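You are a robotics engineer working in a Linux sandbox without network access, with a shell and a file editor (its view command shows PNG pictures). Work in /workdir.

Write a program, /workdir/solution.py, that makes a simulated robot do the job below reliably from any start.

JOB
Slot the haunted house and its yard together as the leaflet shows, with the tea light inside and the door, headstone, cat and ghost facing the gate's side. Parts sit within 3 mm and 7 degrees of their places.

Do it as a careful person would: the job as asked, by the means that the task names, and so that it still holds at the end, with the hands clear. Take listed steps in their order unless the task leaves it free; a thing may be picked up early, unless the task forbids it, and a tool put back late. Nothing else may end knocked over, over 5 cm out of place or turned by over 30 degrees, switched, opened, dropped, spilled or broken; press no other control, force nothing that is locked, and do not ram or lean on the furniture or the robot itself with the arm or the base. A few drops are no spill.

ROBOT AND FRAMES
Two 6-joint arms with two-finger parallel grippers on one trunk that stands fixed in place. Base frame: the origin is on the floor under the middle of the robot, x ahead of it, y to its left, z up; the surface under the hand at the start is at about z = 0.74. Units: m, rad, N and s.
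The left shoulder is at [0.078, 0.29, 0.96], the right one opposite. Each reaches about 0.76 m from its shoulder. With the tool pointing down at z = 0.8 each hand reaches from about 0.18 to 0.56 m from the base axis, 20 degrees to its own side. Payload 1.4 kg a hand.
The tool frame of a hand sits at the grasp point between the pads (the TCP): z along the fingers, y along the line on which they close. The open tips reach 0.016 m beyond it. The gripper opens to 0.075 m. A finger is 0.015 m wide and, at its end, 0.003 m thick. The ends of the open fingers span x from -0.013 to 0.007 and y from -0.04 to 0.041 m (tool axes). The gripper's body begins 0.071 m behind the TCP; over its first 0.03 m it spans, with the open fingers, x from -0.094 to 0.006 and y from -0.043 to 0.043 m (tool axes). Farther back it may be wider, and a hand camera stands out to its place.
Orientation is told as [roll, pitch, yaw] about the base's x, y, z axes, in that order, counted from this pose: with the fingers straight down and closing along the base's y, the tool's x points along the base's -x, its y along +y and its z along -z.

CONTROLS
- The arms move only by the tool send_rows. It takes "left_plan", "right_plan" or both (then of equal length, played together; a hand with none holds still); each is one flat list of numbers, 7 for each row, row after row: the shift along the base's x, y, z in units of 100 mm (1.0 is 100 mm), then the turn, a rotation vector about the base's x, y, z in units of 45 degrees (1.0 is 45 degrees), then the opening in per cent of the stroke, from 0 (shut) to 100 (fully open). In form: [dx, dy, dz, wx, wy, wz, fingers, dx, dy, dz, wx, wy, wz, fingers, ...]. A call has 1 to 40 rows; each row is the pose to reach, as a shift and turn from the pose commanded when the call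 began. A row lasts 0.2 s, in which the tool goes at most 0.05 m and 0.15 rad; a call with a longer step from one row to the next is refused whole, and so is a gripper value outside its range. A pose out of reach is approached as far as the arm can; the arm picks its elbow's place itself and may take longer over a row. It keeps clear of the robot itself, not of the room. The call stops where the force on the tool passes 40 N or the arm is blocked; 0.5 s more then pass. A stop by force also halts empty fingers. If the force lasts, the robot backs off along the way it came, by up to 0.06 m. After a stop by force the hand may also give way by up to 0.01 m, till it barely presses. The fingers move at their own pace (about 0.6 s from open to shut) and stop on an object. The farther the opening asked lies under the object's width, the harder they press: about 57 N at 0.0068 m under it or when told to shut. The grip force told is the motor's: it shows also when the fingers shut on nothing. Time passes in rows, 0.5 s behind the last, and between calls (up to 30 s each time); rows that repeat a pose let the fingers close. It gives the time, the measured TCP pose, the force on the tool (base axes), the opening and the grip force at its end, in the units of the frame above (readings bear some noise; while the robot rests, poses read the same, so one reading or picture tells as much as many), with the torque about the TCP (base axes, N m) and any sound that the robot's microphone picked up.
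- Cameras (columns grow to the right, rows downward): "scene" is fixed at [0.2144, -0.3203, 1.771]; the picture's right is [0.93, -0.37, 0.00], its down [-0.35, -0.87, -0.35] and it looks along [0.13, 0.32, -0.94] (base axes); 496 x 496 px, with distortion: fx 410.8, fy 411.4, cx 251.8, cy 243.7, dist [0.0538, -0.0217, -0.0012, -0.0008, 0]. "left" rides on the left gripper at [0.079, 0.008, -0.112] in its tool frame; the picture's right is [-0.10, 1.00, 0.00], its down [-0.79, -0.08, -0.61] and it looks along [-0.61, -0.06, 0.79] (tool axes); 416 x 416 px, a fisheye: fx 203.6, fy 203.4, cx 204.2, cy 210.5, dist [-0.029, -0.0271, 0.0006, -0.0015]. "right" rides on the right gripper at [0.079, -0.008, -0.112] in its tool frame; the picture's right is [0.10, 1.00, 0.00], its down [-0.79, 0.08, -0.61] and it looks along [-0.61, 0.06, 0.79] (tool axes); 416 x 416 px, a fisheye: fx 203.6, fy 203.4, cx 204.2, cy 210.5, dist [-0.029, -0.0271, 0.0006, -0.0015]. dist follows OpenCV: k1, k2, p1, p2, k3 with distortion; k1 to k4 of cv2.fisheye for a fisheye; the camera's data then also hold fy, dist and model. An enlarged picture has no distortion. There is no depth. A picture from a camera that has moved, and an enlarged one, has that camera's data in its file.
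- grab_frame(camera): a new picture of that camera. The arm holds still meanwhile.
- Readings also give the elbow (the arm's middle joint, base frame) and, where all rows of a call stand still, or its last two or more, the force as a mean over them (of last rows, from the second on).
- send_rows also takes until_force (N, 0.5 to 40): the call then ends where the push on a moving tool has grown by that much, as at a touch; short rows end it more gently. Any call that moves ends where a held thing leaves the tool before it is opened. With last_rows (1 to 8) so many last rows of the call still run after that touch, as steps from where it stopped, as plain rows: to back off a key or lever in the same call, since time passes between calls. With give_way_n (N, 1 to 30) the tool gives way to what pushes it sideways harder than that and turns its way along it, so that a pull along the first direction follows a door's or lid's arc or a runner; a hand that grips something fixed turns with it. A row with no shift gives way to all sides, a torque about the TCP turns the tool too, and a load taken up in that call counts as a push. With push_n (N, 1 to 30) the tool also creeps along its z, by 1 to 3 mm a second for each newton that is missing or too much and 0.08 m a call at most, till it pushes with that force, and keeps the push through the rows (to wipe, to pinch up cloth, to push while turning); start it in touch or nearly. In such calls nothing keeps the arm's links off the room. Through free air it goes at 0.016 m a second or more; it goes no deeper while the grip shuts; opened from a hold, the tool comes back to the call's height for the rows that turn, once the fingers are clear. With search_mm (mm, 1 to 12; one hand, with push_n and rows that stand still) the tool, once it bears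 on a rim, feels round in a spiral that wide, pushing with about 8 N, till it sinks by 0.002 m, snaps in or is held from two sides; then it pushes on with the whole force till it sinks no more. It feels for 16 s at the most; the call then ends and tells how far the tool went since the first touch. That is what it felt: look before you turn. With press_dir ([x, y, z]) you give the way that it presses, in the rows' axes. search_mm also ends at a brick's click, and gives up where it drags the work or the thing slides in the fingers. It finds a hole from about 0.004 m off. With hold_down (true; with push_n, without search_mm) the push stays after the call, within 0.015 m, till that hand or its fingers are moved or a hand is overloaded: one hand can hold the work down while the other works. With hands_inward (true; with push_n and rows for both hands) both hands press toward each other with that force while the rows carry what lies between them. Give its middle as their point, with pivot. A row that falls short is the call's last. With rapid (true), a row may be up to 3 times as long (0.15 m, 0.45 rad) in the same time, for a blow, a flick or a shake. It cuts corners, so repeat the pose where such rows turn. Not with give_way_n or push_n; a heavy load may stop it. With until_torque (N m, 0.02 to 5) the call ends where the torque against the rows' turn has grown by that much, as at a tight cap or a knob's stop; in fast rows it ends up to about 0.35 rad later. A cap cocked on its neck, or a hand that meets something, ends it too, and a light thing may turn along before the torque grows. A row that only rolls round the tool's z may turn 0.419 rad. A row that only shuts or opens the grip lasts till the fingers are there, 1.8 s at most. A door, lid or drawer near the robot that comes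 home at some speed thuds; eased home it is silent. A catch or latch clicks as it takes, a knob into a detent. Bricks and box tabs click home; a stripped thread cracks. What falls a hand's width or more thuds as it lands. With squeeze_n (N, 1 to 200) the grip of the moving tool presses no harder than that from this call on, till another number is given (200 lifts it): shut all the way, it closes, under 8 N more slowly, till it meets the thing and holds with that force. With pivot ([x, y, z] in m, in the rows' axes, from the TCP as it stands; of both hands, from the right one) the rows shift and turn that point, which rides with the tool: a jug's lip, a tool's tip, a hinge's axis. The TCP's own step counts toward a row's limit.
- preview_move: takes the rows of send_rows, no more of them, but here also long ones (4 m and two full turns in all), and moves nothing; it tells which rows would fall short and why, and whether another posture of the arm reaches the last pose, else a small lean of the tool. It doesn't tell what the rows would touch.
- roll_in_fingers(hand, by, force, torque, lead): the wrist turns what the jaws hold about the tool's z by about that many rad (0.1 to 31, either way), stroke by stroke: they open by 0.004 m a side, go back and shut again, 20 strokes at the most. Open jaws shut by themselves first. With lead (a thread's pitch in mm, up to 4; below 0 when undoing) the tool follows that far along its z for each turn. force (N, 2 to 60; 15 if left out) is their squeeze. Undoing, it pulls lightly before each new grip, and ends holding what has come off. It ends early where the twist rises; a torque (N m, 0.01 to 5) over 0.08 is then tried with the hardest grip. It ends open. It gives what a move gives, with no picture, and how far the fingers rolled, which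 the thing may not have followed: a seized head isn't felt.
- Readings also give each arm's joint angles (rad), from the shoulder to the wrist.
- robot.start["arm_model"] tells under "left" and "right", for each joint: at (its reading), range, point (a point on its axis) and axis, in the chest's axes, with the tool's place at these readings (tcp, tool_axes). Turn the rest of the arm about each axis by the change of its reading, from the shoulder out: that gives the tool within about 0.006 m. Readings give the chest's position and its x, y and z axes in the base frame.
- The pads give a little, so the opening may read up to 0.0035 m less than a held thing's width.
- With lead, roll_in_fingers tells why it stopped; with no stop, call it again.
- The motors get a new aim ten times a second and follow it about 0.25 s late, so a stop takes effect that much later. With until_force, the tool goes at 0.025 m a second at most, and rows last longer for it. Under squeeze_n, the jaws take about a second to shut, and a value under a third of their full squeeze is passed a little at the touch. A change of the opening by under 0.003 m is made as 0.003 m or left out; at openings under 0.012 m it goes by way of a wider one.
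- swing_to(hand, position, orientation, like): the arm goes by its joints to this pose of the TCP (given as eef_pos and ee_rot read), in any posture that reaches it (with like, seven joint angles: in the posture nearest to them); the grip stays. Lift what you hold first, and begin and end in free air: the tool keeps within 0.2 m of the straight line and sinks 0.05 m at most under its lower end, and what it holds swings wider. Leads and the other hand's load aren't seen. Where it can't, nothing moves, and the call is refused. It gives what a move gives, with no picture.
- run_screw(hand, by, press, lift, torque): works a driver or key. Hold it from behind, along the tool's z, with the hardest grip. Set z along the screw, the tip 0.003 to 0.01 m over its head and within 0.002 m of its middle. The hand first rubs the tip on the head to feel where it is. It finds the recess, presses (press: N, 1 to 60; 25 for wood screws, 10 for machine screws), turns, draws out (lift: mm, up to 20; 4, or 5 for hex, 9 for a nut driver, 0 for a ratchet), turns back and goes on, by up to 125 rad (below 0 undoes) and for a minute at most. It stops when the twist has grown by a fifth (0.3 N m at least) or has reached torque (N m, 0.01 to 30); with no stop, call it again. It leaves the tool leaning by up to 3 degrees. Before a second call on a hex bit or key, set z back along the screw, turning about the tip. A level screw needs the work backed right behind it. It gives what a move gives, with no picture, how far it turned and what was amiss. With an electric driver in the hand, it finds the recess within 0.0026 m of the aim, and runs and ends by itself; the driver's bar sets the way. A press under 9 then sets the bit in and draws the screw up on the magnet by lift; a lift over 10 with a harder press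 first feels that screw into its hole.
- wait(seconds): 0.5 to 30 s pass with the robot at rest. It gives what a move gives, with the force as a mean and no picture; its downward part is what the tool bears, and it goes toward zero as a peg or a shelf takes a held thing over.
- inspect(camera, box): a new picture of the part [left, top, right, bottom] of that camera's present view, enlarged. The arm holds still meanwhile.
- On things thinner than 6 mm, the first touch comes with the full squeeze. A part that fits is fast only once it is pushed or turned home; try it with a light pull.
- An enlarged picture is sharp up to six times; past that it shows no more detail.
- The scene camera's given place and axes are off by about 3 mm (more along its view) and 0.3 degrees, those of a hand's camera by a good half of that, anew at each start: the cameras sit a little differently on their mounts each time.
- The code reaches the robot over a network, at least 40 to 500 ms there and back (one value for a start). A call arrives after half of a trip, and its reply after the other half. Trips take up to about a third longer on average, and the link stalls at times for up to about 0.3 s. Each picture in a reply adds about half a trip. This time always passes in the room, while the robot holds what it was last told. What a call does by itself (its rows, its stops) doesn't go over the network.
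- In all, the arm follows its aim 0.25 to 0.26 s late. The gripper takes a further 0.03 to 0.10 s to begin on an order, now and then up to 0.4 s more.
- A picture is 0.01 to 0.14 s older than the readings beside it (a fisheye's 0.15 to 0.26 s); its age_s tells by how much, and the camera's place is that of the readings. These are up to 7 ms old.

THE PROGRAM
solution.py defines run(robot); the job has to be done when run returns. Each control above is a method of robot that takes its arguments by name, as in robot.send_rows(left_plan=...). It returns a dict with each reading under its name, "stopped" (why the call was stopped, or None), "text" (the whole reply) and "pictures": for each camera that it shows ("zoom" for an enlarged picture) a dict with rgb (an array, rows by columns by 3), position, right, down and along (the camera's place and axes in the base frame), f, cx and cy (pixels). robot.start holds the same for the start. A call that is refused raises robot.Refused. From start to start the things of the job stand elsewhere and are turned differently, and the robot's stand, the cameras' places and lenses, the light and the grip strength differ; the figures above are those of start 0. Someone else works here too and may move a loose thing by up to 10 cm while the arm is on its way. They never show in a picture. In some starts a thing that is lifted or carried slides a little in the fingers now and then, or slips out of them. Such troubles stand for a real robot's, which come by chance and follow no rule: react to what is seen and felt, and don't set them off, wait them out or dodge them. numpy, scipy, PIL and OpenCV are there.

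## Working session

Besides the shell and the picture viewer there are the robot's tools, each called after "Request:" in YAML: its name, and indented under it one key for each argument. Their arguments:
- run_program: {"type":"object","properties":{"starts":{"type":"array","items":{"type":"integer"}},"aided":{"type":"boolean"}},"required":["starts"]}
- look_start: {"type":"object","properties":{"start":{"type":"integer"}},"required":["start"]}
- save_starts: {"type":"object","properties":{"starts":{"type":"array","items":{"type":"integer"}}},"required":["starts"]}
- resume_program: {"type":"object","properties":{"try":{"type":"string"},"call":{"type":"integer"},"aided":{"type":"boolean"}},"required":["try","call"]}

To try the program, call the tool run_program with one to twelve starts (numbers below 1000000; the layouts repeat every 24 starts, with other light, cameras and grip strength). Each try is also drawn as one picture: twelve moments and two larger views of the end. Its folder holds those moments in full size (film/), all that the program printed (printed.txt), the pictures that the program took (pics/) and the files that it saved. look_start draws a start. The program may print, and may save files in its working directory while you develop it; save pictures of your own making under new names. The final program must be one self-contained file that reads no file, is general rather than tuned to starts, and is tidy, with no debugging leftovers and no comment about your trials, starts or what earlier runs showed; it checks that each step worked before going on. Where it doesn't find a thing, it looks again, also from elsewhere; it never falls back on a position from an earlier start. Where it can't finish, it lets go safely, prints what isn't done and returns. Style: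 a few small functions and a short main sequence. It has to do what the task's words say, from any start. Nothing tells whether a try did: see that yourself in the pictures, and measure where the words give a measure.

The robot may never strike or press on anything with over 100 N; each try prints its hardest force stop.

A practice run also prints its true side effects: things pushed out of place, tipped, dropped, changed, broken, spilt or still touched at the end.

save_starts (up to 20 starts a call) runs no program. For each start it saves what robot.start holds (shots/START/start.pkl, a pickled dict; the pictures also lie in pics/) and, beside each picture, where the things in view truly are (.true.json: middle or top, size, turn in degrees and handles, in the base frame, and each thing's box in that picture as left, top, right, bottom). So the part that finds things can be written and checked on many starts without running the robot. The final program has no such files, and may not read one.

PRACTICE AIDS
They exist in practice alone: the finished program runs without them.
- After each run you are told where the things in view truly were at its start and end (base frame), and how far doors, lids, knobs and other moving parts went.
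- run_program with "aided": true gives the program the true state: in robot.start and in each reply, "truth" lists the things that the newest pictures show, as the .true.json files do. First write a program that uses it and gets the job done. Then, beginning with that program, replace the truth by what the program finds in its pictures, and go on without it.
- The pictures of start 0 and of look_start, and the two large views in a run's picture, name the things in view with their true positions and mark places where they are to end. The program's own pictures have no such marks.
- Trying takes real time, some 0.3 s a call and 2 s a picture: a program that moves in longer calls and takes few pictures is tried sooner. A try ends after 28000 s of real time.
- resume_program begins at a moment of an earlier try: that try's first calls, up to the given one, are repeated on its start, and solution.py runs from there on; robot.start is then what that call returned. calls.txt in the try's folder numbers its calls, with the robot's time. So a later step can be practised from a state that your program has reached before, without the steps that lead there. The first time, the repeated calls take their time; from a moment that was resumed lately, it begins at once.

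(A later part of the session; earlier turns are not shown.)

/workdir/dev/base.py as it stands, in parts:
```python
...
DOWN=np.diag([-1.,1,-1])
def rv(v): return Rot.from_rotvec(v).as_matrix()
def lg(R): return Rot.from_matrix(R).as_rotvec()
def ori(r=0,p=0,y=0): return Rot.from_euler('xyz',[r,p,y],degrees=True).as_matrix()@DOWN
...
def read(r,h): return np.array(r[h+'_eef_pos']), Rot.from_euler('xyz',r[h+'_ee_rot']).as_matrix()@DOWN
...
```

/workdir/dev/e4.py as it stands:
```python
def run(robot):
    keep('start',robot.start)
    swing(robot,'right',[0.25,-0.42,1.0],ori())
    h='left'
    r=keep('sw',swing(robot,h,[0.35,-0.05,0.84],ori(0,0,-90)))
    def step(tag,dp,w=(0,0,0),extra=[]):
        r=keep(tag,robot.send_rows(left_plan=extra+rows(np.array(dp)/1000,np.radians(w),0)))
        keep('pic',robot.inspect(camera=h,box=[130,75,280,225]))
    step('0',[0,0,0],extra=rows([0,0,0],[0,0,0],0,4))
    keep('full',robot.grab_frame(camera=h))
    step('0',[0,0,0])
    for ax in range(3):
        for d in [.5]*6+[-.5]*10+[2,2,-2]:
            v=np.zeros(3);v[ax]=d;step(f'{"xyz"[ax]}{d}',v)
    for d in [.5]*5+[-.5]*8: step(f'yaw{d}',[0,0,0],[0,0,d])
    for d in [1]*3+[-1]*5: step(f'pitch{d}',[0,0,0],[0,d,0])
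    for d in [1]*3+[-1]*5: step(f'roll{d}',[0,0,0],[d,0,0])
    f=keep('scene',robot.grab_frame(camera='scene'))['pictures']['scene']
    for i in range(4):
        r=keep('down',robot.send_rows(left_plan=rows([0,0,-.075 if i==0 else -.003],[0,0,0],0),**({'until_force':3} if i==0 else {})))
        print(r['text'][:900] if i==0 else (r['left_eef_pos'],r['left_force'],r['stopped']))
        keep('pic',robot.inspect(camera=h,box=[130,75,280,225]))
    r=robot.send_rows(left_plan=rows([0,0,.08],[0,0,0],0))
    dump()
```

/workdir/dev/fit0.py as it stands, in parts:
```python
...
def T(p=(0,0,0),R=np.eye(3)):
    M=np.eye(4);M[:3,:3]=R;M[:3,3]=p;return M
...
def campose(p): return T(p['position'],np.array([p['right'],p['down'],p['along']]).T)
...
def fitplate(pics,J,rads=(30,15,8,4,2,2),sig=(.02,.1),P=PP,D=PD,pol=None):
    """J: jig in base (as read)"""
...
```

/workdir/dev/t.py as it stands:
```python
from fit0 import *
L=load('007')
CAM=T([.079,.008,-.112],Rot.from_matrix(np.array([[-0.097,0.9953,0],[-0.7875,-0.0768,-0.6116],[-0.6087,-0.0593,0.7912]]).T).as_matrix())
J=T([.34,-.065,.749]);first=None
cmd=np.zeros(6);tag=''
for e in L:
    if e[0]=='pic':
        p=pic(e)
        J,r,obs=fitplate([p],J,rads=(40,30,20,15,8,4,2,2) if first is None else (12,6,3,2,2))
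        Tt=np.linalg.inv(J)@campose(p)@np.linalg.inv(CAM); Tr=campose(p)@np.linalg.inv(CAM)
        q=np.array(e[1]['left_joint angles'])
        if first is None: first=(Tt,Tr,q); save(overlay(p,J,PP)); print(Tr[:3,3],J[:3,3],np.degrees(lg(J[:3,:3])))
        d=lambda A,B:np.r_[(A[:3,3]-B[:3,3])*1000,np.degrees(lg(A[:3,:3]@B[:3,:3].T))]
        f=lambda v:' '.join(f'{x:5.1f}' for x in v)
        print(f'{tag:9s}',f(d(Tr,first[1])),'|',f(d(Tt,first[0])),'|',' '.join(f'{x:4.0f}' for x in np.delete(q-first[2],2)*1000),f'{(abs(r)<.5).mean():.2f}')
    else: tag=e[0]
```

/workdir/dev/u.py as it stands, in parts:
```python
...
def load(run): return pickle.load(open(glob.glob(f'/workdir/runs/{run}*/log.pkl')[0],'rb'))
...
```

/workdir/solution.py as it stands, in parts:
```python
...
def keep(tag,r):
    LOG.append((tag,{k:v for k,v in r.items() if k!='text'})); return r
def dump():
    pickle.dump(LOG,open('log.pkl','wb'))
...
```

View /workdir/dev/a.png

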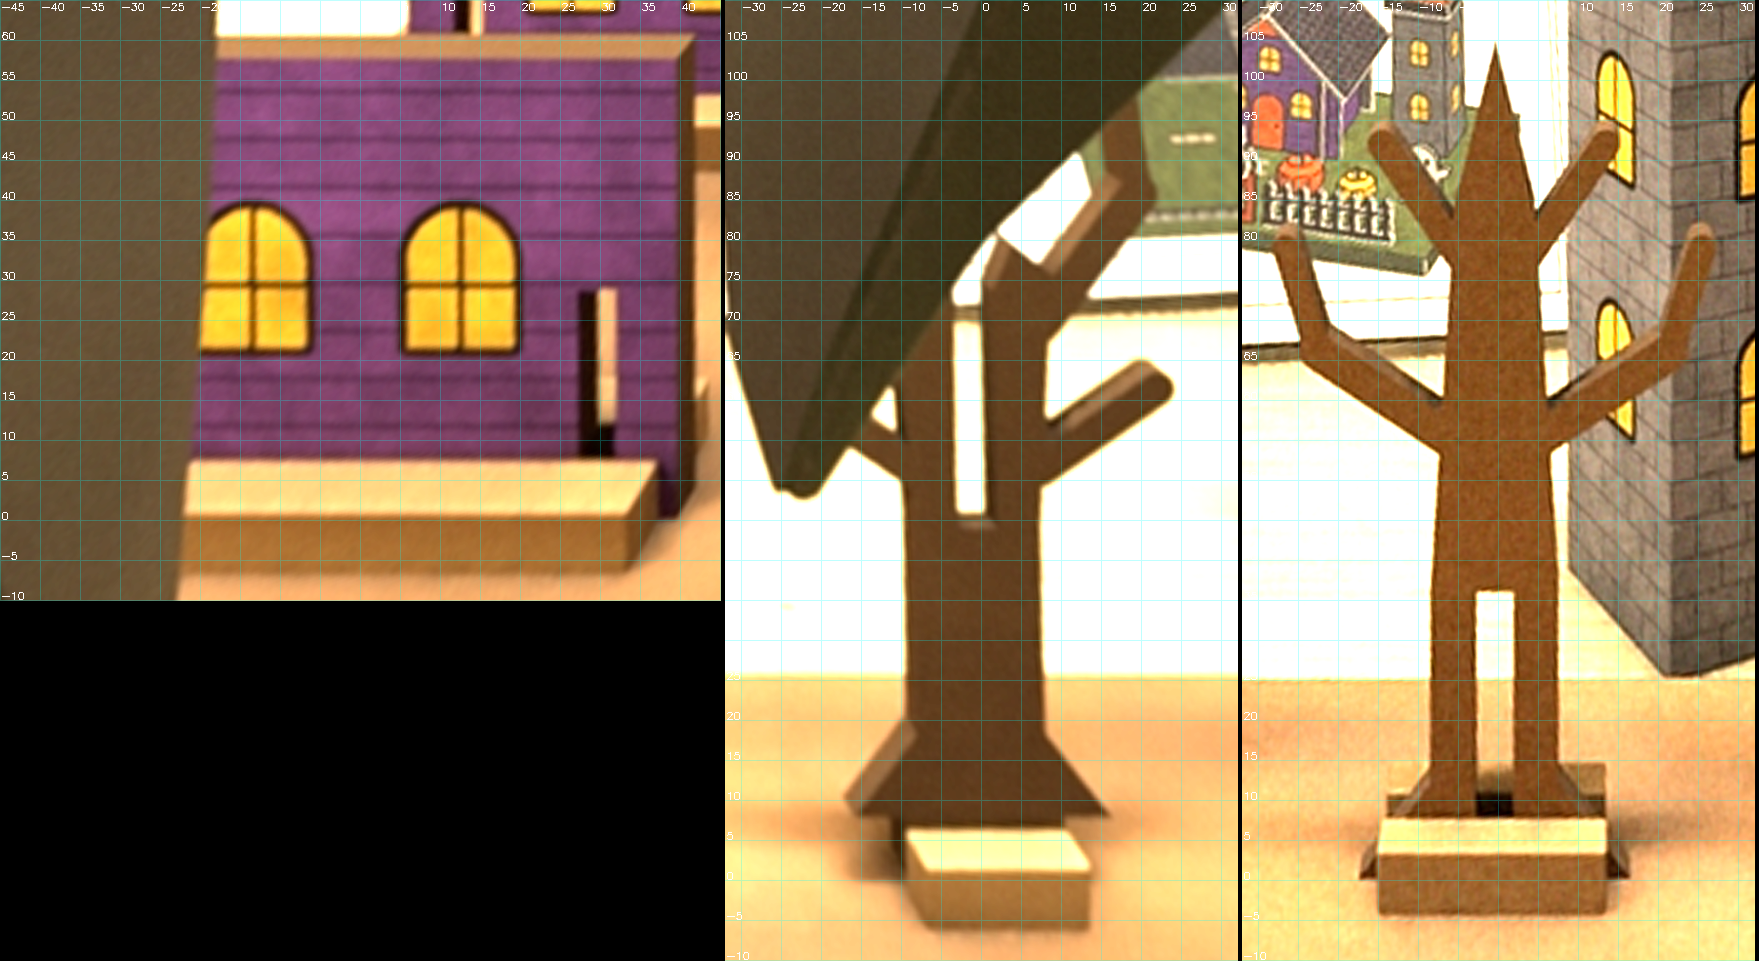

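```bash
cd /workdir/dev; sed -i "s/q=np.array(e\[1\]\['left_joint angles'\])/q=np.array(last['left_joint angles'])/; s/else: tag=e\[0\]/elif 'left_joint angles' in e[1]: tag=e[0];last=e[1]/" t.py; python3 t.py; python3 -c "
from u import *
L=load('007'); print(L[3][1].keys()); print([round(e[1]['clock'],1) for e in L if 'clock' in e[1]][:12])"
```

```text
[ 0.3482 -0.051   0.8431] [ 0.3416 -0.0506  0.7545] [2.0914 1.7782 2.2544]
0           0.0   0.0   0.0   0.0   0.0   0.0 |   0.0   0.0   0.0   0.0  -0.0  -0.0 |    0    0    0    0    0    0 0.97
0          -0.1  -0.2  -0.0   0.0  -0.0  -0.0 |   0.1   0.0  -0.0  -0.0  -0.0   0.0 |    0    0    0    0    0    0 0.97
x0.5       -0.1  -0.2  -0.0   0.0  -0.0  -0.0 |   0.1  -0.0  -0.0   0.0  -0.0   0.0 |    0    0    0    0    0    0 0.97
x0.5        0.1  -0.0  -0.1  -0.0  -0.0   0.0 |   0.2   0.0  -0.1  -0.0  -0.0   0.0 |    0    0    0    0    0    0 0.99
x0.5        0.5   0.0  -0.1   0.0  -0.0   0.0 |   0.2   0.1  -0.1  -0.0  -0.0   0.0 |   -2    0   -2    0    0    0 0.96
x0.5        0.5   0.0  -0.1   0.0  -0.0   0.0 |   0.4   0.1  -0.1  -0.0  -0.0   0.0 |   -2    0   -2    0    0    0 0.98
x0.5        1.4  -0.7   0.5  -0.1  -0.1   0.0 |   1.1  -0.9   0.3  -0.2  -0.1   0.0 |   -2    3   -9    2    0    0 0.98
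x0.5        1.4  -0.7   0.6  -0.1  -0.1   0.1 |   1.3  -0.9   0.4  -0.2  -0.2   0.0 |   -2    3   -9    2    0    0 0.99
x-0.5       1.5  -0.8   0.6  -0.1  -0.1   0.1 |   1.4  -0.9   0.4  -0.2  -0.2   0.1 |   -2    3   -9    2    0    0 0.99
x-0.5       1.7  -0.8   0.6  -0.1  -0.1   0.1 |   1.5  -0.9   0.4  -0.2  -0.2   0.1 |   -2    3  -11    2    0    0 0.98
x-0.5       1.7  -0.8   0.6  -0.1  -0.2   0.1 |   1.6  -0.9   0.4  -0.2  -0.2   0.1 |   -2    3  -11    2    0    0 0.98
x-0.5       1.7  -0.8   0.6  -0.2  -0.2   0.1 |   1.7  -0.9   0.4  -0.2  -0.2   0.1 |   -2    3   -9    0    0    0 0.98
x-0.5       1.6  -0.9   0.6  -0.2  -0.2   0.1 |   1.7  -0.9   0.4  -0.2  -0.2   0.1 |   -2    3   -9    2    0    0 0.99
x-0.5       1.6  -0.9   0.6  -0.2  -0.2   0.1 |   1.8  -0.9   0.3  -0.2  -0.2   0.1 |   -2    3   -9    2    0    0 0.98
x-0.5       1.1  -0.9   0.4  -0.1  -0.2   0.0 |   1.7  -0.7   0.1  -0.2  -0.1   0.1 |    2    1   -7    0    0    0 0.99
x-0.5       1.1  -0.8   0.4  -0.1  -0.1   0.0 |   1.6  -0.6   0.0  -0.1  -0.1   0.1 |    0    1   -5    0    0    0 0.98
x-0.5      -0.1  -0.4  -0.6   0.0  -0.0  -0.1 |   1.1   0.2  -0.8   0.0  -0.0   0.1 |    0    1   -2   -2    0    0 0.98
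x-0.5      -0.1  -0.3  -0.6   0.0  -0.0  -0.1 |   1.0   0.2  -0.9   0.0  -0.0   0.1 |    0    1   -2   -2    0    0 0.99
x2          0.7   0.0  -0.8   0.1   0.0   0.0 |   1.0   0.3  -0.9   0.1  -0.0   0.1 |   -2    3   -2    0    0    0 0.99
x2          1.3   0.2  -0.8   0.1   0.0   0.1 |   1.1   0.3  -0.9   0.0  -0.0   0.1 |   -2    3   -5    0    2    0 0.99
x-2         0.6  -0.3  -0.7   0.1  -0.0  -0.0 |   1.1   0.2  -0.9   0.1  -0.0   0.1 |   -2    3   -4    0    2    0 0.98
y0.5        0.6  -0.3  -0.7   0.1  -0.0   0.0 |   1.1   0.3  -1.0   0.0  -0.0   0.1 |    0    3   -4    0    2    0 0.99
y0.5        0.8   0.2  -1.0   0.1   0.0   0.0 |   1.0   0.4  -1.2   0.1  -0.0   0.1 |   -2    3   -2    0    2    0 0.98
y0.5        0.8   0.5  -1.5   0.1   0.0   0.1 |   0.9   0.7  -1.5   0.1   0.0   0.1 |   -4    3    0   -2    2   -2 0.98
y0.5        0.8   0.7  -1.5   0.1   0.1   0.1 |   0.9   0.8  -1.6   0.2   0.0   0.1 |   -2    3    0   -2    2    0 0.99
y0.5        0.4   1.8  -2.1   0.3   0.2   0.1 |   0.3   1.8  -2.6   0.3   0.2   0.1 |   -4    1    5   -2    2   -2 0.98
y0.5        0.0   2.8  -2.8   0.4   0.3   0.1 |  -0.2   2.5  -3.2   0.5   0.3   0.1 |   -4    1    9   -2    2   -2 0.99
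y-0.5       0.1   2.9  -2.8   0.5   0.3   0.1 |  -0.2   2.6  -3.2   0.5   0.3   0.1 |   -4    1    9   -2    2   -2 0.99
y-0.5       0.0   2.8  -2.8   0.5   0.3   0.1 |  -0.1   2.7  -3.2   0.5   0.3   0.1 |   -4    1    9   -2    2   -2 0.98
y-0.5      -0.2   2.6  -2.8   0.5   0.3   0.1 |  -0.1   2.7  -3.3   0.5   0.3   0.1 |   -2    3    7   -2    2    0 0.98
y-0.5      -0.1   2.6  -2.8   0.5   0.3   0.1 |  -0.0   2.7  -3.3   0.5   0.3   0.1 |   -2    3    7   -2    2    0 0.98
y-0.5      -0.2   2.4  -2.8   0.5   0.3   0.1 |  -0.0   2.6  -3.2   0.5   0.3   0.1 |   -2    3    7   -2    2    0 0.99
y-0.5      -0.7   2.0  -2.9   0.5   0.3   0.0 |   0.1   2.6  -3.2   0.5   0.3   0.1 |    0    3    7    0    2    0 0.98
y-0.5      -0.7   2.0  -2.9   0.5   0.3   0.0 |   0.1   2.5  -3.2   0.5   0.2   0.1 |    0    3    7   -2    2    0 0.98
y-0.5      -0.9   1.7  -2.8   0.5   0.3  -0.0 |   0.1   2.4  -3.1   0.5   0.2   0.1 |    0    3    5    0    2    0 0.99
y-0.5       0.3  -0.4  -1.1   0.1   0.0  -0.1 |   1.4   0.7  -1.4   0.1  -0.0   0.1 |    2    5   -2    2    2    0 0.99
y-0.5       0.4  -0.5  -1.0   0.1  -0.0  -0.1 |   1.4   0.6  -1.4   0.1  -0.0   0.1 |    0    3   -4    0    2    0 0.98
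y2          0.7   0.2  -1.3   0.1   0.0   0.0 |   1.3   0.7  -1.5   0.1  -0.0   0.1 |   -2    1    0   -2    2   -2 0.99
y2         -0.2   2.2  -2.9   0.4   0.2   0.1 |   0.1   2.4  -3.2   0.5   0.2   0.1 |   -2    1    7   -2    2    0 0.99
y-2         0.0   1.2  -2.3   0.3   0.1   0.0 |   0.6   1.9  -2.6   0.4   0.1   0.1 |   -2    5    2    0    2    0 0.98
z0.5        0.1   1.3  -2.3   0.3   0.1   0.0 |   0.7   1.8  -2.6   0.3   0.1   0.1 |   -2    5    2    0    2    0 0.98
z0.5        0.1   1.2  -2.2   0.3   0.1   0.0 |   0.7   1.7  -2.5   0.3   0.1   0.1 |   -2    3    2    0    2    0 0.98
z0.5        0.8   0.3  -1.3   0.2   0.0   0.0 |   1.4   0.8  -1.6   0.1  -0.0   0.1 |   -2    5   -4    2    2    0 0.99
z0.5        0.8   0.2  -1.2   0.2   0.0   0.0 |   1.4   0.7  -1.6   0.1  -0.0   0.1 |   -2    5   -4    0    2    0 0.98
z0.5        0.9   0.2  -1.2   0.1   0.0   0.0 |   1.5   0.6  -1.5   0.1  -0.0   0.1 |   -2    5   -4    0    2    0 0.99
z0.5        1.2   0.1  -1.0   0.1  -0.0   0.1 |   1.6   0.5  -1.3   0.1  -0.1   0.2 |   -2    5   -5    2    2    0 0.99
z-0.5       1.2   0.1  -1.0   0.1  -0.0   0.1 |   1.7   0.4  -1.3   0.1  -0.1   0.2 |   -2    5   -5    2    2    0 0.99
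z-0.5       1.1  -0.0  -0.9   0.1  -0.0   0.0 |   1.7   0.4  -1.2   0.1  -0.1   0.2 |   -2    3   -5    0    2    0 0.99
z-0.5       1.1  -0.2  -1.0   0.1  -0.0   0.0 |   1.8   0.4  -1.2   0.1  -0.1   0.2 |   -2    5   -5    0    2    0 0.99
z-0.5       1.2  -0.2  -1.0   0.1  -0.1   0.0 |   1.8   0.4  -1.2   0.1  -0.1   0.2 |   -2    5   -5    0    2    0 0.99
z-0.5       1.4  -0.0  -1.0   0.1  -0.0   0.1 |   1.8   0.4  -1.2   0.1  -0.1   0.2 |   -2    5   -7    2    2   -2 0.99
z-0.5       1.4  -0.0  -0.9   0.1  -0.1   0.1 |   1.8   0.3  -1.2   0.1  -0.1   0.2 |   -2    5   -7    0    2    0 0.99
z-0.5       1.5  -0.1  -1.0   0.1  -0.1   0.1 |   1.9   0.3  -1.2   0.0  -0.1   0.2 |   -2    5   -7    0    2    0 1.00
z-0.5       1.4  -0.3  -1.0   0.1  -0.1   0.0 |   1.9   0.3  -1.2   0.0  -0.1   0.2 |    2    5   -5    0    2    0 0.99
z-0.5       1.2  -0.3  -1.1   0.0  -0.1   0.0 |   1.9   0.3  -1.3   0.0  -0.1   0.2 |   -2    5   -5   -2    2    0 0.99
z-0.5       1.8   0.3  -1.2   0.1  -0.1   0.1 |   2.0   0.3  -1.3   0.1  -0.1   0.2 |   -4    5   -5    0    2   -2 0.99
z2          1.6   0.2  -1.1   0.1  -0.1   0.1 |   2.0   0.4  -1.3   0.1  -0.1   0.2 |   -2    5   -5    0    2    0 0.99
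z2          1.4   0.2  -1.0   0.1  -0.1   0.1 |   2.0   0.4  -1.3   0.0  -0.1   0.2 |   -2    5   -7    0    2    0 0.99
z-2         0.8  -0.1  -1.3   0.1  -0.0   0.1 |   2.0   0.4  -1.4   0.1  -0.1   0.2 |   -4    5   -5   -2    2   -2 0.99
yaw0.5      1.3   0.0  -1.1   0.1  -0.1   0.1 |   2.0   0.4  -1.4   0.1  -0.1   0.2 |   -2    5   -5    0    2    0 0.99
yaw0.5      1.6   0.3  -1.3   0.0  -0.1   0.2 |   2.0   0.4  -1.5   0.1  -0.1   0.3 |   -4    5   -5   -2    2    1 0.99
yaw0.5      1.5   0.5  -1.4   0.0  -0.0   0.7 |   1.7   0.5  -1.6   0.1  -0.1   0.6 |   -4    5   -5   -2    2    8 0.99
yaw0.5      1.3   0.6  -1.5   0.1  -0.0   1.0 |   1.5   0.6  -1.6   0.1  -0.0   1.0 |   -4    5   -4   -2    2   14 0.98
yaw0.5      1.3   0.6  -1.4   0.1  -0.0   1.4 |   1.3   0.7  -1.7   0.1  -0.0   1.3 |   -4    5   -4   -2    2   19 0.98
yaw-0.5     0.9   0.7  -1.7   0.1  -0.0   1.6 |   1.1   0.8  -1.7   0.0  -0.0   1.6 |   -5    5   -5   -2    2   22 0.98
yaw-0.5     1.4   0.6  -1.6   0.1  -0.0   1.3 |   1.3   0.8  -1.8   0.1  -0.0   1.3 |   -4    5   -5    0    2   17 0.98
yaw-0.5     0.7   1.3  -2.3   0.2   0.1   1.2 |   1.0   1.4  -2.8   0.2   0.0   1.2 |   -5    5    0   -3    2   15 0.98
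yaw-0.5     0.9   1.0  -2.5   0.2   0.1   0.6 |   1.4   1.3  -2.7   0.2   0.0   0.7 |   -4    7   -2   -2    2    7 0.98
yaw-0.5     0.8   1.0  -2.4   0.2   0.1   0.6 |   1.5   1.3  -2.7   0.2   0.0   0.7 |   -4    5    0   -3    2    7 0.99
yaw-0.5     0.9   0.5  -2.4   0.2   0.1   0.1 |   1.8   1.3  -2.7   0.2  -0.0   0.2 |   -4    5    0   -3    2   -2 0.99
yaw-0.5     1.3   0.6  -2.6   0.2   0.1  -0.5 |   2.2   1.3  -2.7   0.2  -0.0  -0.3 |   -2    5    0   -3    2  -11 0.99
yaw-0.5     1.8   0.5  -2.7   0.2   0.1  -1.0 |   2.6   1.3  -2.7   0.2  -0.1  -0.8 |   -2    5    0   -3    2  -20 0.99
pitch1      3.1  -0.0  -0.5  -0.1   0.3  -1.5 |   3.0   0.1  -0.8   0.0   0.1  -1.4 |   -2    8  -12    9   -3  -30 0.99
pitch1      2.1  -0.7   1.1  -0.3   1.0  -1.4 |   2.3  -0.9   1.1  -0.3   0.7  -1.4 |   -7   14  -31   25  -17  -32 0.99
pitch1      2.2  -1.6   1.2   0.0   1.9  -1.7 |   2.3  -1.7   0.5   0.1   1.6  -1.8 |   -9   40  -79   60  -26  -39 0.99
pitch-1     2.3  -1.5   0.3   0.0   1.8  -1.7 |   2.2  -1.5  -0.1   0.1   1.6  -1.8 |   -9   36  -72   53  -24  -39 0.99
pitch-1     0.0   2.0  -6.2   0.8   2.0  -1.8 |   0.4   2.5  -6.9   0.9   1.9  -1.7 |   -7   35  -38   35  -19  -39 1.00
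pitch-1    -0.2   3.4 -10.8   0.8   1.1  -1.9 |   1.4   4.8 -11.4   1.0   1.0  -1.7 |   -4   15   14   -9   -5  -37 1.00
pitch-1     0.7   4.3 -10.4   0.9   0.4  -1.9 |   2.4   6.0 -11.0   1.0   0.4  -1.7 |   -4    5   33  -22    4  -37 0.99
pitch-1     0.8   4.4 -10.1   1.0  -0.9  -1.7 |   2.2   5.8 -10.7   1.2  -0.9  -1.5 |    3   -9   59  -47   25  -26 0.99
roll1       1.9   3.0  -6.5   1.1  -1.4  -1.9 |   3.5   4.2  -7.0   1.2  -1.4  -1.6 |    7   -6   40  -31   32  -26 0.99
roll1       3.8  -0.2   0.2   1.3  -2.2  -2.1 |   5.1   1.0   0.4   1.3  -2.2  -1.7 |   12    0    2   -5   44  -26 0.98
roll1       4.0  -0.4  -0.2   2.0  -2.3  -1.9 |   5.3   0.8  -0.7   2.0  -2.3  -1.4 |   14   17  -24   14   54  -20 0.99
roll-1      2.9   0.6  -1.9   2.2  -2.1  -1.8 |   4.5   1.8  -2.1   2.2  -2.1  -1.5 |   14   14  -14    7   51  -20 0.98
roll-1      0.6   3.6  -9.1   2.4  -1.7  -1.8 |   2.0   4.9  -9.8   2.6  -1.8  -1.5 |   14   10   24  -19   47  -18 0.99
roll-1     -0.0   3.8 -11.0   1.7  -1.4  -1.6 |   0.3   4.3 -11.5   1.9  -1.6  -1.5 |   10   -2   52  -42   37  -20 0.99
roll-1     -0.1   2.8 -10.3   0.6  -1.7  -1.5 |  -0.2   3.1 -10.4   0.8  -1.8  -1.5 |    9  -23   85  -71   30  -20 0.99
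roll-1     -1.2   2.6 -10.9  -0.2  -1.4  -1.4 |  -1.2   2.6 -10.9   0.0  -1.6  -1.4 |    7  -35  106  -91   18  -20 0.99
down       -2.1   3.9 -13.3   0.1  -1.4  -1.5 |  -1.9   3.9 -13.2   0.2  -1.5  -1.4 |    9  -35  119  -98   21  -18 0.99
down       -2.3   3.7 -13.2   0.0  -1.4  -1.5 |  -1.9   3.9 -13.2   0.1  -1.5  -1.4 |    9  -35  119  -99   21  -18 0.99
down       -1.8   3.0 -13.6  -0.1  -1.5  -1.5 |  -1.4   3.2 -13.3  -0.0  -1.6  -1.4 |    9  -35  119 -103   21  -18 1.00
down       -1.0   1.2 -14.3  -0.5  -1.8  -1.5 |  -0.5   1.9 -13.9  -0.3  -1.9  -1.4 |    9  -35  120 -111   21  -18 0.99
dict_keys(['stopped', '2.12 times; it has an f, cx and cy of its own', 'pictures'])
[0.0, 3.1, 5.8, 8.0, 9.5, 11.1, 12.8, 14.4, 16.2, 17.8, 19.5, 21.0]
```

```bash
cd /workdir/dev; cat > kin.py <<'E'
from fit0 import *
def Rx(a): c,s=np.cos(a),np.sin(a);return np.array([[1,0,0],[0,c,-s],[0,s,c]])
def Ry(a): c,s=np.cos(a),np.sin(a);return np.array([[c,0,s],[0,1,0],[-s,0,c]])
def Rz(a): c,s=np.cos(a),np.sin(a);return np.array([[c,-s,0],[s,c,0],[0,0,1]])
SIDE={'left':1,'right':-1}
def fk(h,q):
    s=SIDE[h]
    M=T([.06,.3*s,.96],Rz(-s*q[0]))@T([.02,0,0],Ry(q[1]))@T([0,0,.264],Ry(q[2]-np.pi/2))@T([.245,0,.06],Ry(q[3]-np.pi/2))
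    return M@T([0,0,-.074],Rx(s*(q[4]-np.pi/2)))@T([0,0,0],Rz(s*q[5]))@T([-.044,0,-.1663],DOWN)
def diff(A,B): return np.r_[A[:3,3]-B[:3,3],lg(A[:3,:3]@B[:3,:3].T)]
def jac(h,q): M=fk(h,q);return np.array([diff(fk(h,q+d),M)/1e-6 for d in np.eye(6)*1e-6]).T
def ik(h,M,q):
    q=np.array(q,float)
    for i in range(20):
        e=diff(M,fk(h,q))
        if np.abs(e).max()<1e-7: break
        q=q+np.clip(np.linalg.solve(jac(h,q),e),-.3,.3)
    return q
def qread(r,h): return np.delete(r[h+'_joint angles'],2)
def Tread(r,h): return T(*read(r,h))
E
cat > t.py <<'E'
from kin import *
L=load('007');h='left'
for hh in SIDE:print(diff(fk(hh,qread(L[0][1],hh)),Tread(L[0][1],hh)))
C=T([.35,-.05,.84],ori(0,0,-90));last=None
import re
f=lambda v:' '.join(f'{x:5.1f}' for x in v)
for i,e in enumerate(L[1:]):
    if e[0] in('pic','full','scene'): continue
    m=re.match(r'([a-z]+)(-?[\d.]+)',e[0])
    if m:
        a=m[1];d=float(m[2])
        if a in'xyz': C[:3,3]['xyz'.index(a)]+=d/1000
        else: C[:3,:3]=rv(np.eye(3)[['roll','pitch','yaw'].index(a)]*np.radians(d))@C[:3,:3]
    if e[0]=='down':break
    r=e[1];q=ik(h,Tread(r,h),qread(r,h));qc=ik(h,C,q)
    if last is None: last=q
    if i%2==0 or True: print(f'{e[0]:9s}',f((qc-q)*1000),'|',f((q-last)*1000),'|',r['left_force'])
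    last=q
E
python3 t.py | awk 'NR<=4 || NR%2==0 || NR>70'
```

```text
[-0.0001  0.0002  0.0001  0.0011 -0.0009 -0.    ]
[-0.0003 -0.0003 -0.0001  0.0009  0.0025 -0.003 ]
sw         -2.1   7.7 -16.5  -3.3   4.8 -10.9 |   0.0   0.0   0.0   0.0   0.0   0.0 | [0.4, -2.1, 0.3]
0          -2.2   5.8   2.4  -7.0   3.4  -6.0 |   0.2   1.9 -18.9   3.7   1.5  -4.9 | [-2.3, 1.2, 0.2]
x0.5       -3.3   7.4  -0.6  -5.6   3.4  -7.1 |   0.0   0.0   0.0   0.0   0.0   0.0 | [-2.2, 1.9, -0.7]
x0.5       -3.6  10.2  -6.1  -2.8   3.4  -7.4 |  -0.9   0.5  -0.5   0.0  -0.0  -0.9 | [-2.0, 2.0, 0.5]
x0.5       -4.9  10.3  -4.9  -1.4   2.9  -9.7 |  -0.4   2.9  -6.9   1.3   0.4   0.6 | [-3.2, 3.8, -0.9]
x-0.5      -4.7  12.8  -8.9   2.9   2.5  -9.5 |  -0.2   0.3  -0.6   0.3  -0.0  -0.2 | [-2.6, 4.2, -1.2]
x-0.5      -2.9   9.1  -1.4  -0.8   2.5  -7.7 |   0.0  -0.1  -0.3   0.3   0.0   0.0 | [-3.4, 3.9, -0.4]
x-0.5      -1.6   5.5   5.4  -4.0   2.5  -6.4 |   0.5  -0.2   0.4  -0.2   0.0   0.5 | [-1.1, 1.3, 0.6]
x-0.5      -2.8   3.9   9.1  -6.1   2.5  -4.6 |   2.9  -1.9   2.4  -0.5  -0.0  -0.1 | [-0.1, -1.2, -0.7]
x-0.5      -0.9  -0.5  11.4  -8.5   1.8  -2.7 |   1.3   1.0   2.0   1.4   0.7  -0.7 | [1.8, -1.7, 0.2]
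x2         -1.2   4.8   1.4  -4.1   4.0  -5.0 |  -2.0   0.3  -0.7   0.8  -2.2  -0.0 | [-0.4, 0.0, 0.7]
x-2        -1.0   5.7   0.7  -3.2   2.3  -6.8 |   1.1  -1.6   1.8  -1.4   1.6   1.1 | [-2.2, 2.1, -0.5]
y0.5       -2.4  -1.8  12.1  -9.8   2.8  -6.2 |  -0.4   1.3  -0.9   1.2   1.2  -0.4 | [-1.4, 0.1, -0.3]
y0.5       -2.5  -6.1  18.5 -12.0   2.8  -8.3 |   0.6  -0.6   0.8  -0.1   0.0   0.6 | [0.7, -1.7, -0.4]
y0.5       -3.6  -7.4  14.8 -12.8   2.3  -8.4 |   0.3  -0.6   3.4  -0.7   0.4   0.3 | [1.0, -2.5, 0.5]
y-0.5      -2.1  -6.4  11.9 -13.6   2.7  -6.9 |   0.0   3.6  -6.0   5.2  -0.4   0.0 | [0.1, 0.2, -0.1]
y-0.5      -2.1  -1.0   2.1  -8.1   1.1  -7.9 |   0.6  -1.1   1.6  -1.7   1.6   1.6 | [-0.3, 0.5, -0.1]
y-0.5      -2.0   2.4  -5.8  -4.8   2.7  -4.8 |   0.9   1.1  -0.5   0.6  -1.6  -2.1 | [-1.5, 3.8, -0.1]
y-0.5      -1.5   9.4 -18.2   3.4   2.3  -5.3 |   0.7   0.7  -1.3   0.6  -0.0   0.7 | [-2.3, 2.5, -0.7]
y-0.5      -0.6  10.2 -11.7   1.9   2.8  -3.4 |  -1.0  -0.1  -2.9  -1.4  -0.7   0.0 | [-2.8, 3.0, -0.2]
y2         -2.6  -4.6   9.6 -10.4   2.3  -7.4 |  -1.1   1.2   6.2   1.2   0.1   0.9 | [2.7, -4.6, 0.7]
z0.5       -1.4   3.6  -6.2  -0.7   1.2  -4.2 |   0.1  -0.9   1.1  -2.2   1.0   0.1 | [-3.2, 4.1, -0.4]
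z0.5       -1.4   0.2  -0.0  -1.4   1.6  -5.1 |  -0.1   2.0  -7.2   3.1  -0.4   0.9 | [-2.8, 4.0, -0.8]
z0.5       -1.0  -0.1  -2.6   3.2   2.8  -4.8 |   0.1   0.5  -0.9   0.4   0.0   0.1 | [-2.8, 2.3, -0.3]
z-0.5      -0.8   0.3  -1.7   3.1   1.2  -5.6 |   0.5  -1.0   1.0  -1.2   1.6   0.5 | [-3.1, 4.0, -0.6]
z-0.5      -1.2   2.6  -2.1   2.8   2.4  -5.0 |   0.4   0.0   0.3  -0.4  -0.0  -0.6 | [-0.7, 1.2, 0.5]
z-0.5      -0.8   1.4   3.6  -3.5   1.2  -5.6 |  -0.4   1.8  -2.6   2.4   1.2   0.6 | [-3.6, 4.7, -0.3]
z-0.5      -0.1   2.4   6.1  -5.3   2.4  -4.9 |  -0.3   0.8  -1.0   0.3  -0.0  -0.3 | [-2.2, 3.3, -0.2]
z-0.5      -1.3   1.1  12.8 -11.5   1.8  -6.1 |  -2.2   1.0  -2.1   1.9   0.6   0.8 | [1.5, -1.6, 1.3]
z2         -0.6   0.8   7.0  -5.4   1.8  -5.4 |   0.7  -0.2  -0.1   0.3   0.0   0.7 | [0.4, 0.8, 0.2]
z-2        -0.0   0.2   8.0  -5.9   1.8  -4.8 |  -0.8   1.0  -1.4   0.5  -0.0  -0.8 | [1.5, -1.2, 0.1]
yaw0.5     -1.0   3.0   2.2  -2.7   1.8   7.6 |  -0.9   0.4  -0.4  -0.0   0.0   3.1 | [1.2, -1.9, 0.2]
yaw0.5     -1.3   7.9  -6.9   2.3   2.3  12.8 |  -0.4  -1.5   3.1  -2.4  -0.6   4.7 | [1.3, -0.9, 0.3]
yaw-0.5    -0.7   6.9  -6.5   1.4   2.5   2.4 |  -0.3   1.1  -0.7   1.0  -0.2   3.7 | [-0.2, 0.0, 0.1]
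yaw-0.5     0.8   3.6  -4.4   0.2   0.8  -5.6 |   0.1   0.0   4.8  -3.0   2.5  -2.9 | [-2.1, 0.7, 0.2]
yaw-0.5     0.9   1.9  -1.5  -2.7   3.3  -4.2 |   0.5   0.5  -0.5   1.8  -2.4  -9.5 | [-4.2, 6.3, -0.9]
yaw-0.5     0.1   1.2  -0.4  -1.1   2.2 -13.7 |   1.4  -0.6   1.4  -2.7   1.0   1.4 | [-1.0, 1.0, 0.9]
yaw-0.5     0.3   0.0   1.8  -2.1   2.2 -13.2 |   0.4  -0.2   0.3  -0.1   0.0  -8.6 | [-0.6, 0.9, -0.2]
yaw-0.5     0.6   0.3   1.3  -0.6   2.0 -13.6 |   0.3  -1.7   2.9  -2.7   0.2  -7.7 | [0.0, 0.4, -0.6]
yaw-0.5     1.0  -2.0   6.8  -4.5   2.8 -11.0 |   0.3   1.0  -3.0   2.7  -0.8 -10.7 | [-0.8, 1.2, -0.2]
pitch1     -4.7   8.7  -8.0   7.0  -7.3  -6.7 |   0.9   3.9 -12.4  11.6  -4.0  -9.1 | [-5.8, 8.7, -1.0]
pitch1     -3.5  19.6 -17.5  15.0  -6.8  -8.6 |  -5.9   4.3 -18.9  15.6 -14.4  -3.0 | [-3.6, 4.9, -0.8]
pitch1     -6.1   8.4   0.5   2.2 -10.9  -6.4 |  -2.1  27.3 -47.7  37.2  -9.8  -7.3 | [-5.3, 5.0, -0.5]
pitch-1    -1.8  -3.7  21.7 -13.5   1.1  -1.8 |   0.4  -3.9   8.5  -8.7   1.9   0.4 | [0.5, -2.7, 1.0]
pitch-1     2.1 -20.6  24.0 -24.4   8.3   2.2 |   0.8   1.7  26.1 -12.8   6.7   1.0 | [0.1, -2.8, -0.8]
pitch-1     2.9 -13.7  -5.1  -0.8   8.8   6.9 |   3.9 -21.5  56.3 -46.7  13.5   0.1 | [5.2, -5.4, 0.2]
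pitch-1     7.8 -16.6   0.1  -7.2  15.0  11.7 |  -0.1 -11.1  21.0 -16.2   7.9  -0.1 | [3.4, -4.1, 0.2]
pitch-1     4.8 -15.4  -1.0  -5.4   7.1   4.6 |   7.8 -14.5  26.3 -23.9  22.1  11.7 | [6.7, -8.4, 0.4]
roll1       5.5   0.8 -15.1   8.0   9.3   8.3 |   2.8   3.2 -18.8  14.5   8.0  -0.3 | [-3.2, 5.3, -2.6]
roll1       3.6  15.1 -11.5   9.3   8.1  10.7 |   5.3   5.8 -37.9  27.3  11.4   1.0 | [-4.7, 8.3, -0.3]
roll1       4.4  18.0 -18.6  17.8   8.0   8.7 |   2.6  18.1 -28.7  20.8  10.1   5.5 | [-4.3, 8.8, -0.5]
roll-1      2.0  -1.1   8.9  -4.8   0.8   4.1 |  -0.9  -1.9   8.3  -6.7  -2.8   1.1 | [2.7, -4.4, 0.3]
roll-1     -1.5 -14.8   0.5  -5.2  -6.7   0.4 |   0.1  -6.4  42.8 -28.2  -2.6   0.3 | [4.6, -6.8, 0.4]
roll-1     -0.8 -23.9   9.4 -12.1  -5.1  -2.8 |  -4.2 -10.4  24.0 -21.0 -11.8  -0.1 | [3.0, -5.0, -0.5]
roll-1     -3.1 -22.1   9.1 -10.4  -8.5  -6.8 |  -1.2 -20.4  32.1 -29.0  -6.8   0.8 | [2.6, -5.7, 0.4]
roll-1     -5.2 -27.1  15.6 -17.2  -7.3  -7.7 |  -1.4 -13.1  24.3 -20.0 -11.7  -2.3 | [3.1, -6.0, -0.3]
```

```bash
cd /workdir; cat > dev/e5.py <<'E'
import sys; sys.path.insert(0,'/workdir/dev')
from kin import *
class Arm:
    def __init__(s,robot,h): s.r=robot;s.h=h;s.C=Tread(robot.start,h);s.q=qread(robot.start,h);s.g=100
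    def swing(s,M):
        r=swing(s.r,s.h,M[:3,3],M[:3,:3]);s.C=M.copy();s.q=ik(s.h,M,qread(r,s.h));return r
    def play(s,qs,**k):
        Ms=[fk(s.h,q) for q in qs];pl=[]
        for M in Ms: d=diff(M,s.C);pl+=[*(d[:3]*10),*(d[3:]/(np.pi/4)),s.g]
        r=s.r.send_rows(**{s.h+'_plan':[float(x) for x in pl]},**k);s.C=Ms[-1];s.q=qs[-1]
        if r['stopped']: print(r['stopped'])
        return r
def run(robot):
    keep('start',robot.start)
    swing(robot,'right',[0.25,-0.42,1.0],ori())
    h='left';A=Arm(robot,h);A.g=0
    rng=np.random.default_rng(0)
    D=np.array([6,22,18,15,9,11])*1e-3
    for pi,P in enumerate([[0.33,0.0,0.83],[0.36,-0.06,0.83]]):
        M0=T(P,ori(0,0,-90));A.swing(M0);q0=A.q
        for mode in ['app','dith1','dith2','dith3']:
            for i in range(8):
                d=rng.uniform(-1,1,6)*[.002,.002,.001,.005,.005,.015]
                M=T(M0[:3,3]+d[:3],rv(d[3:])@M0[:3,:3]);q=ik(h,M,q0)
                if mode=='app':
                    qa=ik(h,T(M[:3,3]+[0,0,.025],M[:3,:3]),q);a=qa-q
                    a=np.where(a>=0,1,-1)*np.maximum(abs(a),3*D);a[[0,4,5]]=3*D[[0,4,5]]
                    if i==0: print(a)
                    qs=[q+a*s for s in [.5,1,1,.8,.6,.4,.2,0]]
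                elif mode=='dith1': qs=[q+D*[1,1,-1,1,1,1]*s*(-1)**k for k,s in enumerate(np.linspace(2,.2,14))]+[q]
                elif mode=='dith2': qs=[q+D*[1,1,-1,1,1,1]*s*(-1)**(k//2) for k,s in enumerate(np.linspace(1.6,.3,20))]+[q]
                elif mode=='dith3': qs=[q+D*[1,1,-1,1,1,1]*s*(-1)**k for k,s in enumerate(np.linspace(1.2,.5,20))]+[q]
                r=A.play(qs);r['cmd']=M;r['qc']=q;keep(f'{pi}{mode}',r)
                keep('pic',robot.inspect(camera=h,box=[130,75,280,225]))
                if i==7:
                    keep('wait',robot.wait(seconds=3));keep('picw',robot.inspect(camera=h,box=[130,75,280,225]))
    dump()
E
cp dev/e5.py solution.py
```

```text
(no output)
```

Request:
run_program:
  starts: [0]

```text
start 0: the program ran to its end; ended at 340 s after 147 calls; force stops 0; side effects: none; picture: runs/008_start0/film.png
truly, at the start (base frame, m): door wall middle [0.518, 0.203, 0.802], turned -90.0 degrees; stone gable wall middle [0.518, 0.065, 0.802], turned -90.0 degrees; window wall middle [0.45, 0.203, 0.777], turned -90.0 degrees; window wall middle [0.392, 0.203, 0.777], turned -90.0 degrees; gabled roof middle [0.501, -0.323, 0.784], turned 77.0 degrees; square tower middle [0.532, -0.208, 0.804], turned -108.0 degrees; tower spire middle [0.37, -0.27, 0.779], turned -90.0 degrees; battery tea light middle [0.37, -0.35, 0.767], turned -90.0 degrees; tree trunk middle [0.502, -0.045, 0.798], turned -90.0 degrees; tree top middle [0.5, -0.13, 0.8], turned -90.0 degrees; picket fence middle [0.33, 0.203, 0.768], turned -90.0 degrees; picket fence middle [0.282, 0.203, 0.768], turned -90.0 degrees; yard gate middle [0.235, 0.203, 0.775], turned -90.0 degrees; round headstone middle [0.25, 0.113,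 0.77], turned -90.0 degrees; grave cross middle [0.31, 0.113, 0.773], turned -90.0 degrees; little ghost middle [0.43, 0.113, 0.773], turned -90.0 degrees
truly, at the end (base frame, m): door wall middle [0.518, 0.203, 0.802], turned -90.0 degrees; stone gable wall middle [0.518, 0.065, 0.802], turned -90.0 degrees; window wall middle [0.45, 0.203, 0.777], turned -90.0 degrees; window wall middle [0.392, 0.203, 0.777], turned -90.0 degrees; gabled roof middle [0.501, -0.323, 0.784], turned 77.0 degrees; square tower middle [0.532, -0.208, 0.804], turned -108.0 degrees; tower spire middle [0.37, -0.27, 0.779], turned -90.0 degrees; battery tea light middle [0.37, -0.35, 0.767], turned -90.0 degrees; tree trunk middle [0.502, -0.045, 0.798], turned -90.0 degrees; tree top middle [0.5, -0.13, 0.8], turned -90.0 degrees; picket fence middle [0.33, 0.203, 0.768], turned -90.0 degrees; picket fence middle [0.282, 0.203, 0.768], turned -90.0 degrees; yard gate middle [0.235, 0.203, 0.775], turned -90.0 degrees; round headstone middle [0.25, 0.113, 0.77], turned -90.0 degrees; grave cross middle [0.31, 0.113, 0.773], turned -90.0 degrees; little ghost middle [0.43, 0.113, 0.773], turned -90.0 degrees
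[ 0.018  -0.066  -0.054   0.0812  0.027   0.033 ]
[ 0.018  -0.066  -0.0966  0.0979  0.027   0.033 ]
```

```bash
cd /workdir/dev; cat >> kin.py <<'E'
def camT(h):
    s=SIDE[h]
    return T([.079,.008*s,-.112],Rot.from_matrix(np.array([[-0.097*s,0.9953,0],[-0.7875,-0.0768*s,-0.6116],[-0.6087,-0.0596*s,0.7912]]).T).as_matrix())
fm=lambda v,n=5,d=1:' '.join(f'{x:{n}.{d}f}' for x in v)
def dmm(A,B): d=diff(A,B);return np.r_[d[:3]*1000,np.degrees(d[3:])]
E
cat > t.py <<'E'
from kin import *
L=load('008');h='left';CAM=camT(h)
J=T([.3416,-.0506,.7545],rv(np.radians([2.09,1.78,2.25])));J0=T([.34,-.065,.749]);D={}
for e in L:
    if e[0] in('pic','picw'):
        p=pic(e)
        J,r,obs=fitplate([p],J,rads=(20,12,6,3,2,2))
        Tt=J0@np.linalg.inv(J)@campose(p)@np.linalg.inv(CAM); Tr=campose(p)@np.linalg.inv(CAM)
        v=np.r_[dmm(Tt,last['cmd']),dmm(Tr,last['cmd']),(last['qc']-ik(h,Tr,last['qc']))*1000,(abs(r)<.5).mean()]
        if e[0]=='pic':D.setdefault(tag,[]).append(v)
        else: print(tag,'creep',fm(v-D[tag][-1]))
    elif 'cmd' in e[1]: tag=e[0];last=e[1]
for k,v in D.items():
    v=np.array(v);print(k,'mean',fm(v.mean(0)));print(k,'std ',fm(v.std(0),5,2))
print(np.diff([e[1]['clock'] for e in L if 'clock' in e[1]]).round(1))
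E
python3 t.py
```

```text
0app creep   0.0   0.4  -0.4   0.0   0.1   0.0  -0.1   0.4  -0.4   0.0   0.0   0.0   0.5  -0.2  -1.2   0.4   0.2   0.1  -0.0
0dith1 creep   0.1  -0.1   0.1  -0.0   0.0  -0.0   0.0  -0.1   0.1  -0.0  -0.0  -0.0  -0.1   0.1   0.4  -0.1  -0.0  -0.1   0.0
0dith2 creep   0.2  -0.2   0.2  -0.0  -0.0   0.0   0.2  -0.2   0.3  -0.0  -0.0   0.0   0.0   0.3   0.7  -0.1   0.0   0.0   0.0
0dith3 creep  -0.1   0.1   0.0  -0.0   0.0  -0.0   0.0   0.2   0.0  -0.0   0.0   0.0   0.4   0.5  -0.9   0.4   0.0  -0.0   0.0
1app creep   0.2   0.3  -0.4   0.0   0.0   0.0   0.2   0.3  -0.3   0.0   0.0   0.0   0.7  -0.7  -0.0   0.0   0.2   0.2  -0.0
1dith1 creep   0.1  -0.1   0.1  -0.0  -0.0   0.0   0.1  -0.1   0.1  -0.0  -0.0   0.0   0.1  -0.4   1.4  -0.4  -0.0  -0.0  -0.0
1dith2 creep   0.0   0.1  -0.0   0.0   0.0   0.0  -0.0  -0.0   0.0  -0.0   0.0   0.0   0.0  -0.0   0.1  -0.1   0.0  -0.1   0.0
1dith3 creep   0.2  -0.2   0.2  -0.0  -0.0  -0.0   0.1  -0.2   0.1  -0.0  -0.0   0.0   0.0  -0.2   1.1  -0.1   0.1   0.0  -0.0
0app mean  -4.1 -12.6   3.1  -2.1  -2.7  -2.0  -0.3  -1.2   7.0  -0.1  -0.7   0.2  -5.2  13.8   5.4 -10.9  -8.8  -9.3   0.9
0app std   0.72  0.62  0.87  0.18  0.14  0.07  0.64  0.57  0.81  0.19  0.15  0.08  0.55  2.28  3.79  4.20  1.19  1.32  0.01
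0dith1 mean  -3.5 -10.0  -5.9  -1.9  -1.8  -2.1  -0.5   0.7  -1.5   0.2   0.2   0.0   0.3  -3.0  -1.5   0.2   0.8  -0.0   0.9
0dith1 std   0.62  0.59  0.53  0.16  0.08  0.17  0.42  0.62  0.41  0.12  0.08  0.12  0.98  1.22  2.31  1.93  1.37  1.95  0.01
0dith2 mean  -3.7 -10.6  -6.2  -1.9  -1.7  -2.2  -0.4   0.3  -1.8   0.2   0.2  -0.0   0.1  -5.2   0.9  -0.6   1.1   0.6   0.9
0dith2 std   0.37  0.77  0.56  0.10  0.13  0.09  0.31  0.57  0.54  0.11  0.12  0.09  0.80  1.13  1.55  2.77  0.61  1.59  0.01
0dith3 mean  -3.3 -10.0  -6.1  -1.8  -1.7  -2.1  -0.2   0.7  -1.8   0.3   0.2   0.1   0.9  -6.1   2.5  -2.6   0.4  -0.7   0.9
0dith3 std   0.41  0.45  0.62  0.14  0.10  0.15  0.44  0.34  0.55  0.11  0.09  0.11  0.92  1.92  1.76  1.99  1.04  2.02  0.01
1app mean  -4.9 -12.5   3.2  -2.3  -2.6  -2.0  -0.6  -1.4   8.5  -0.3  -0.7   0.2  -4.9  17.1   1.9  -7.4  -7.3  -8.3   1.0
1app std   0.32  0.71  1.22  0.22  0.14  0.09  0.30  0.57  1.09  0.21  0.15  0.08  1.21  4.64  6.01  4.98  2.30  1.20  0.00
1dith1 mean  -3.5 -10.4  -7.3  -1.9  -1.7  -2.1  -0.2  -0.3  -1.3   0.1   0.1   0.0  -0.5  -7.3   8.3  -4.3   0.2  -0.8   1.0
1dith1 std   0.76  0.60  1.16  0.18  0.15  0.15  0.53  0.62  1.17  0.17  0.15  0.13  0.56  3.57  7.64  5.43  1.19  1.83  0.00
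1dith2 mean  -4.1 -10.3  -7.2  -1.9  -1.7  -2.1  -0.4   0.1  -1.3   0.1   0.1   0.1  -0.3  -3.3   0.8  -0.4   0.7  -1.3   1.0
1dith2 std   0.53  0.69  1.23  0.14  0.13  0.09  0.51  0.55  1.15  0.14  0.13  0.11  0.51  2.85  4.78  2.37  0.98  1.67  0.00
1dith3 mean  -4.2  -9.5  -6.8  -1.7  -1.6  -2.2  -0.7   0.7  -1.0   0.3   0.2  -0.0  -0.5  -3.6   2.2  -4.5  -0.2   0.2   1.0
1dith3 std   0.33  0.46  1.36  0.08  0.05  0.13  0.29  0.51  1.37  0.07  0.05  0.09  0.60  1.56  7.26  5.65  0.74  1.72  0.00
[5.5 3.  3.1 3.  3.1 3.4 3.  2.9 4.4 4.5 4.5 4.4 4.5 4.4 4.4 4.3 4.4 4.4 5.6 5.6 5.6 5.7 5.8 5.5 5.5 5.7 4.3 5.6 5.7 5.5 5.6 5.6 5.7 5.6 5.6 4.4 4.4 3.1 2.9 3.1 3.4 3.1
 3.1 3.1 4.4 4.4 4.4 4.5 4.3 4.6 4.3 4.4 4.4 4.5 5.6 5.6 5.6 5.6 5.6 5.7 5.6 5.7 4.3 5.6 5.7 5.7 5.6 5.7 5.6 5.6 5.6 4.4]
```

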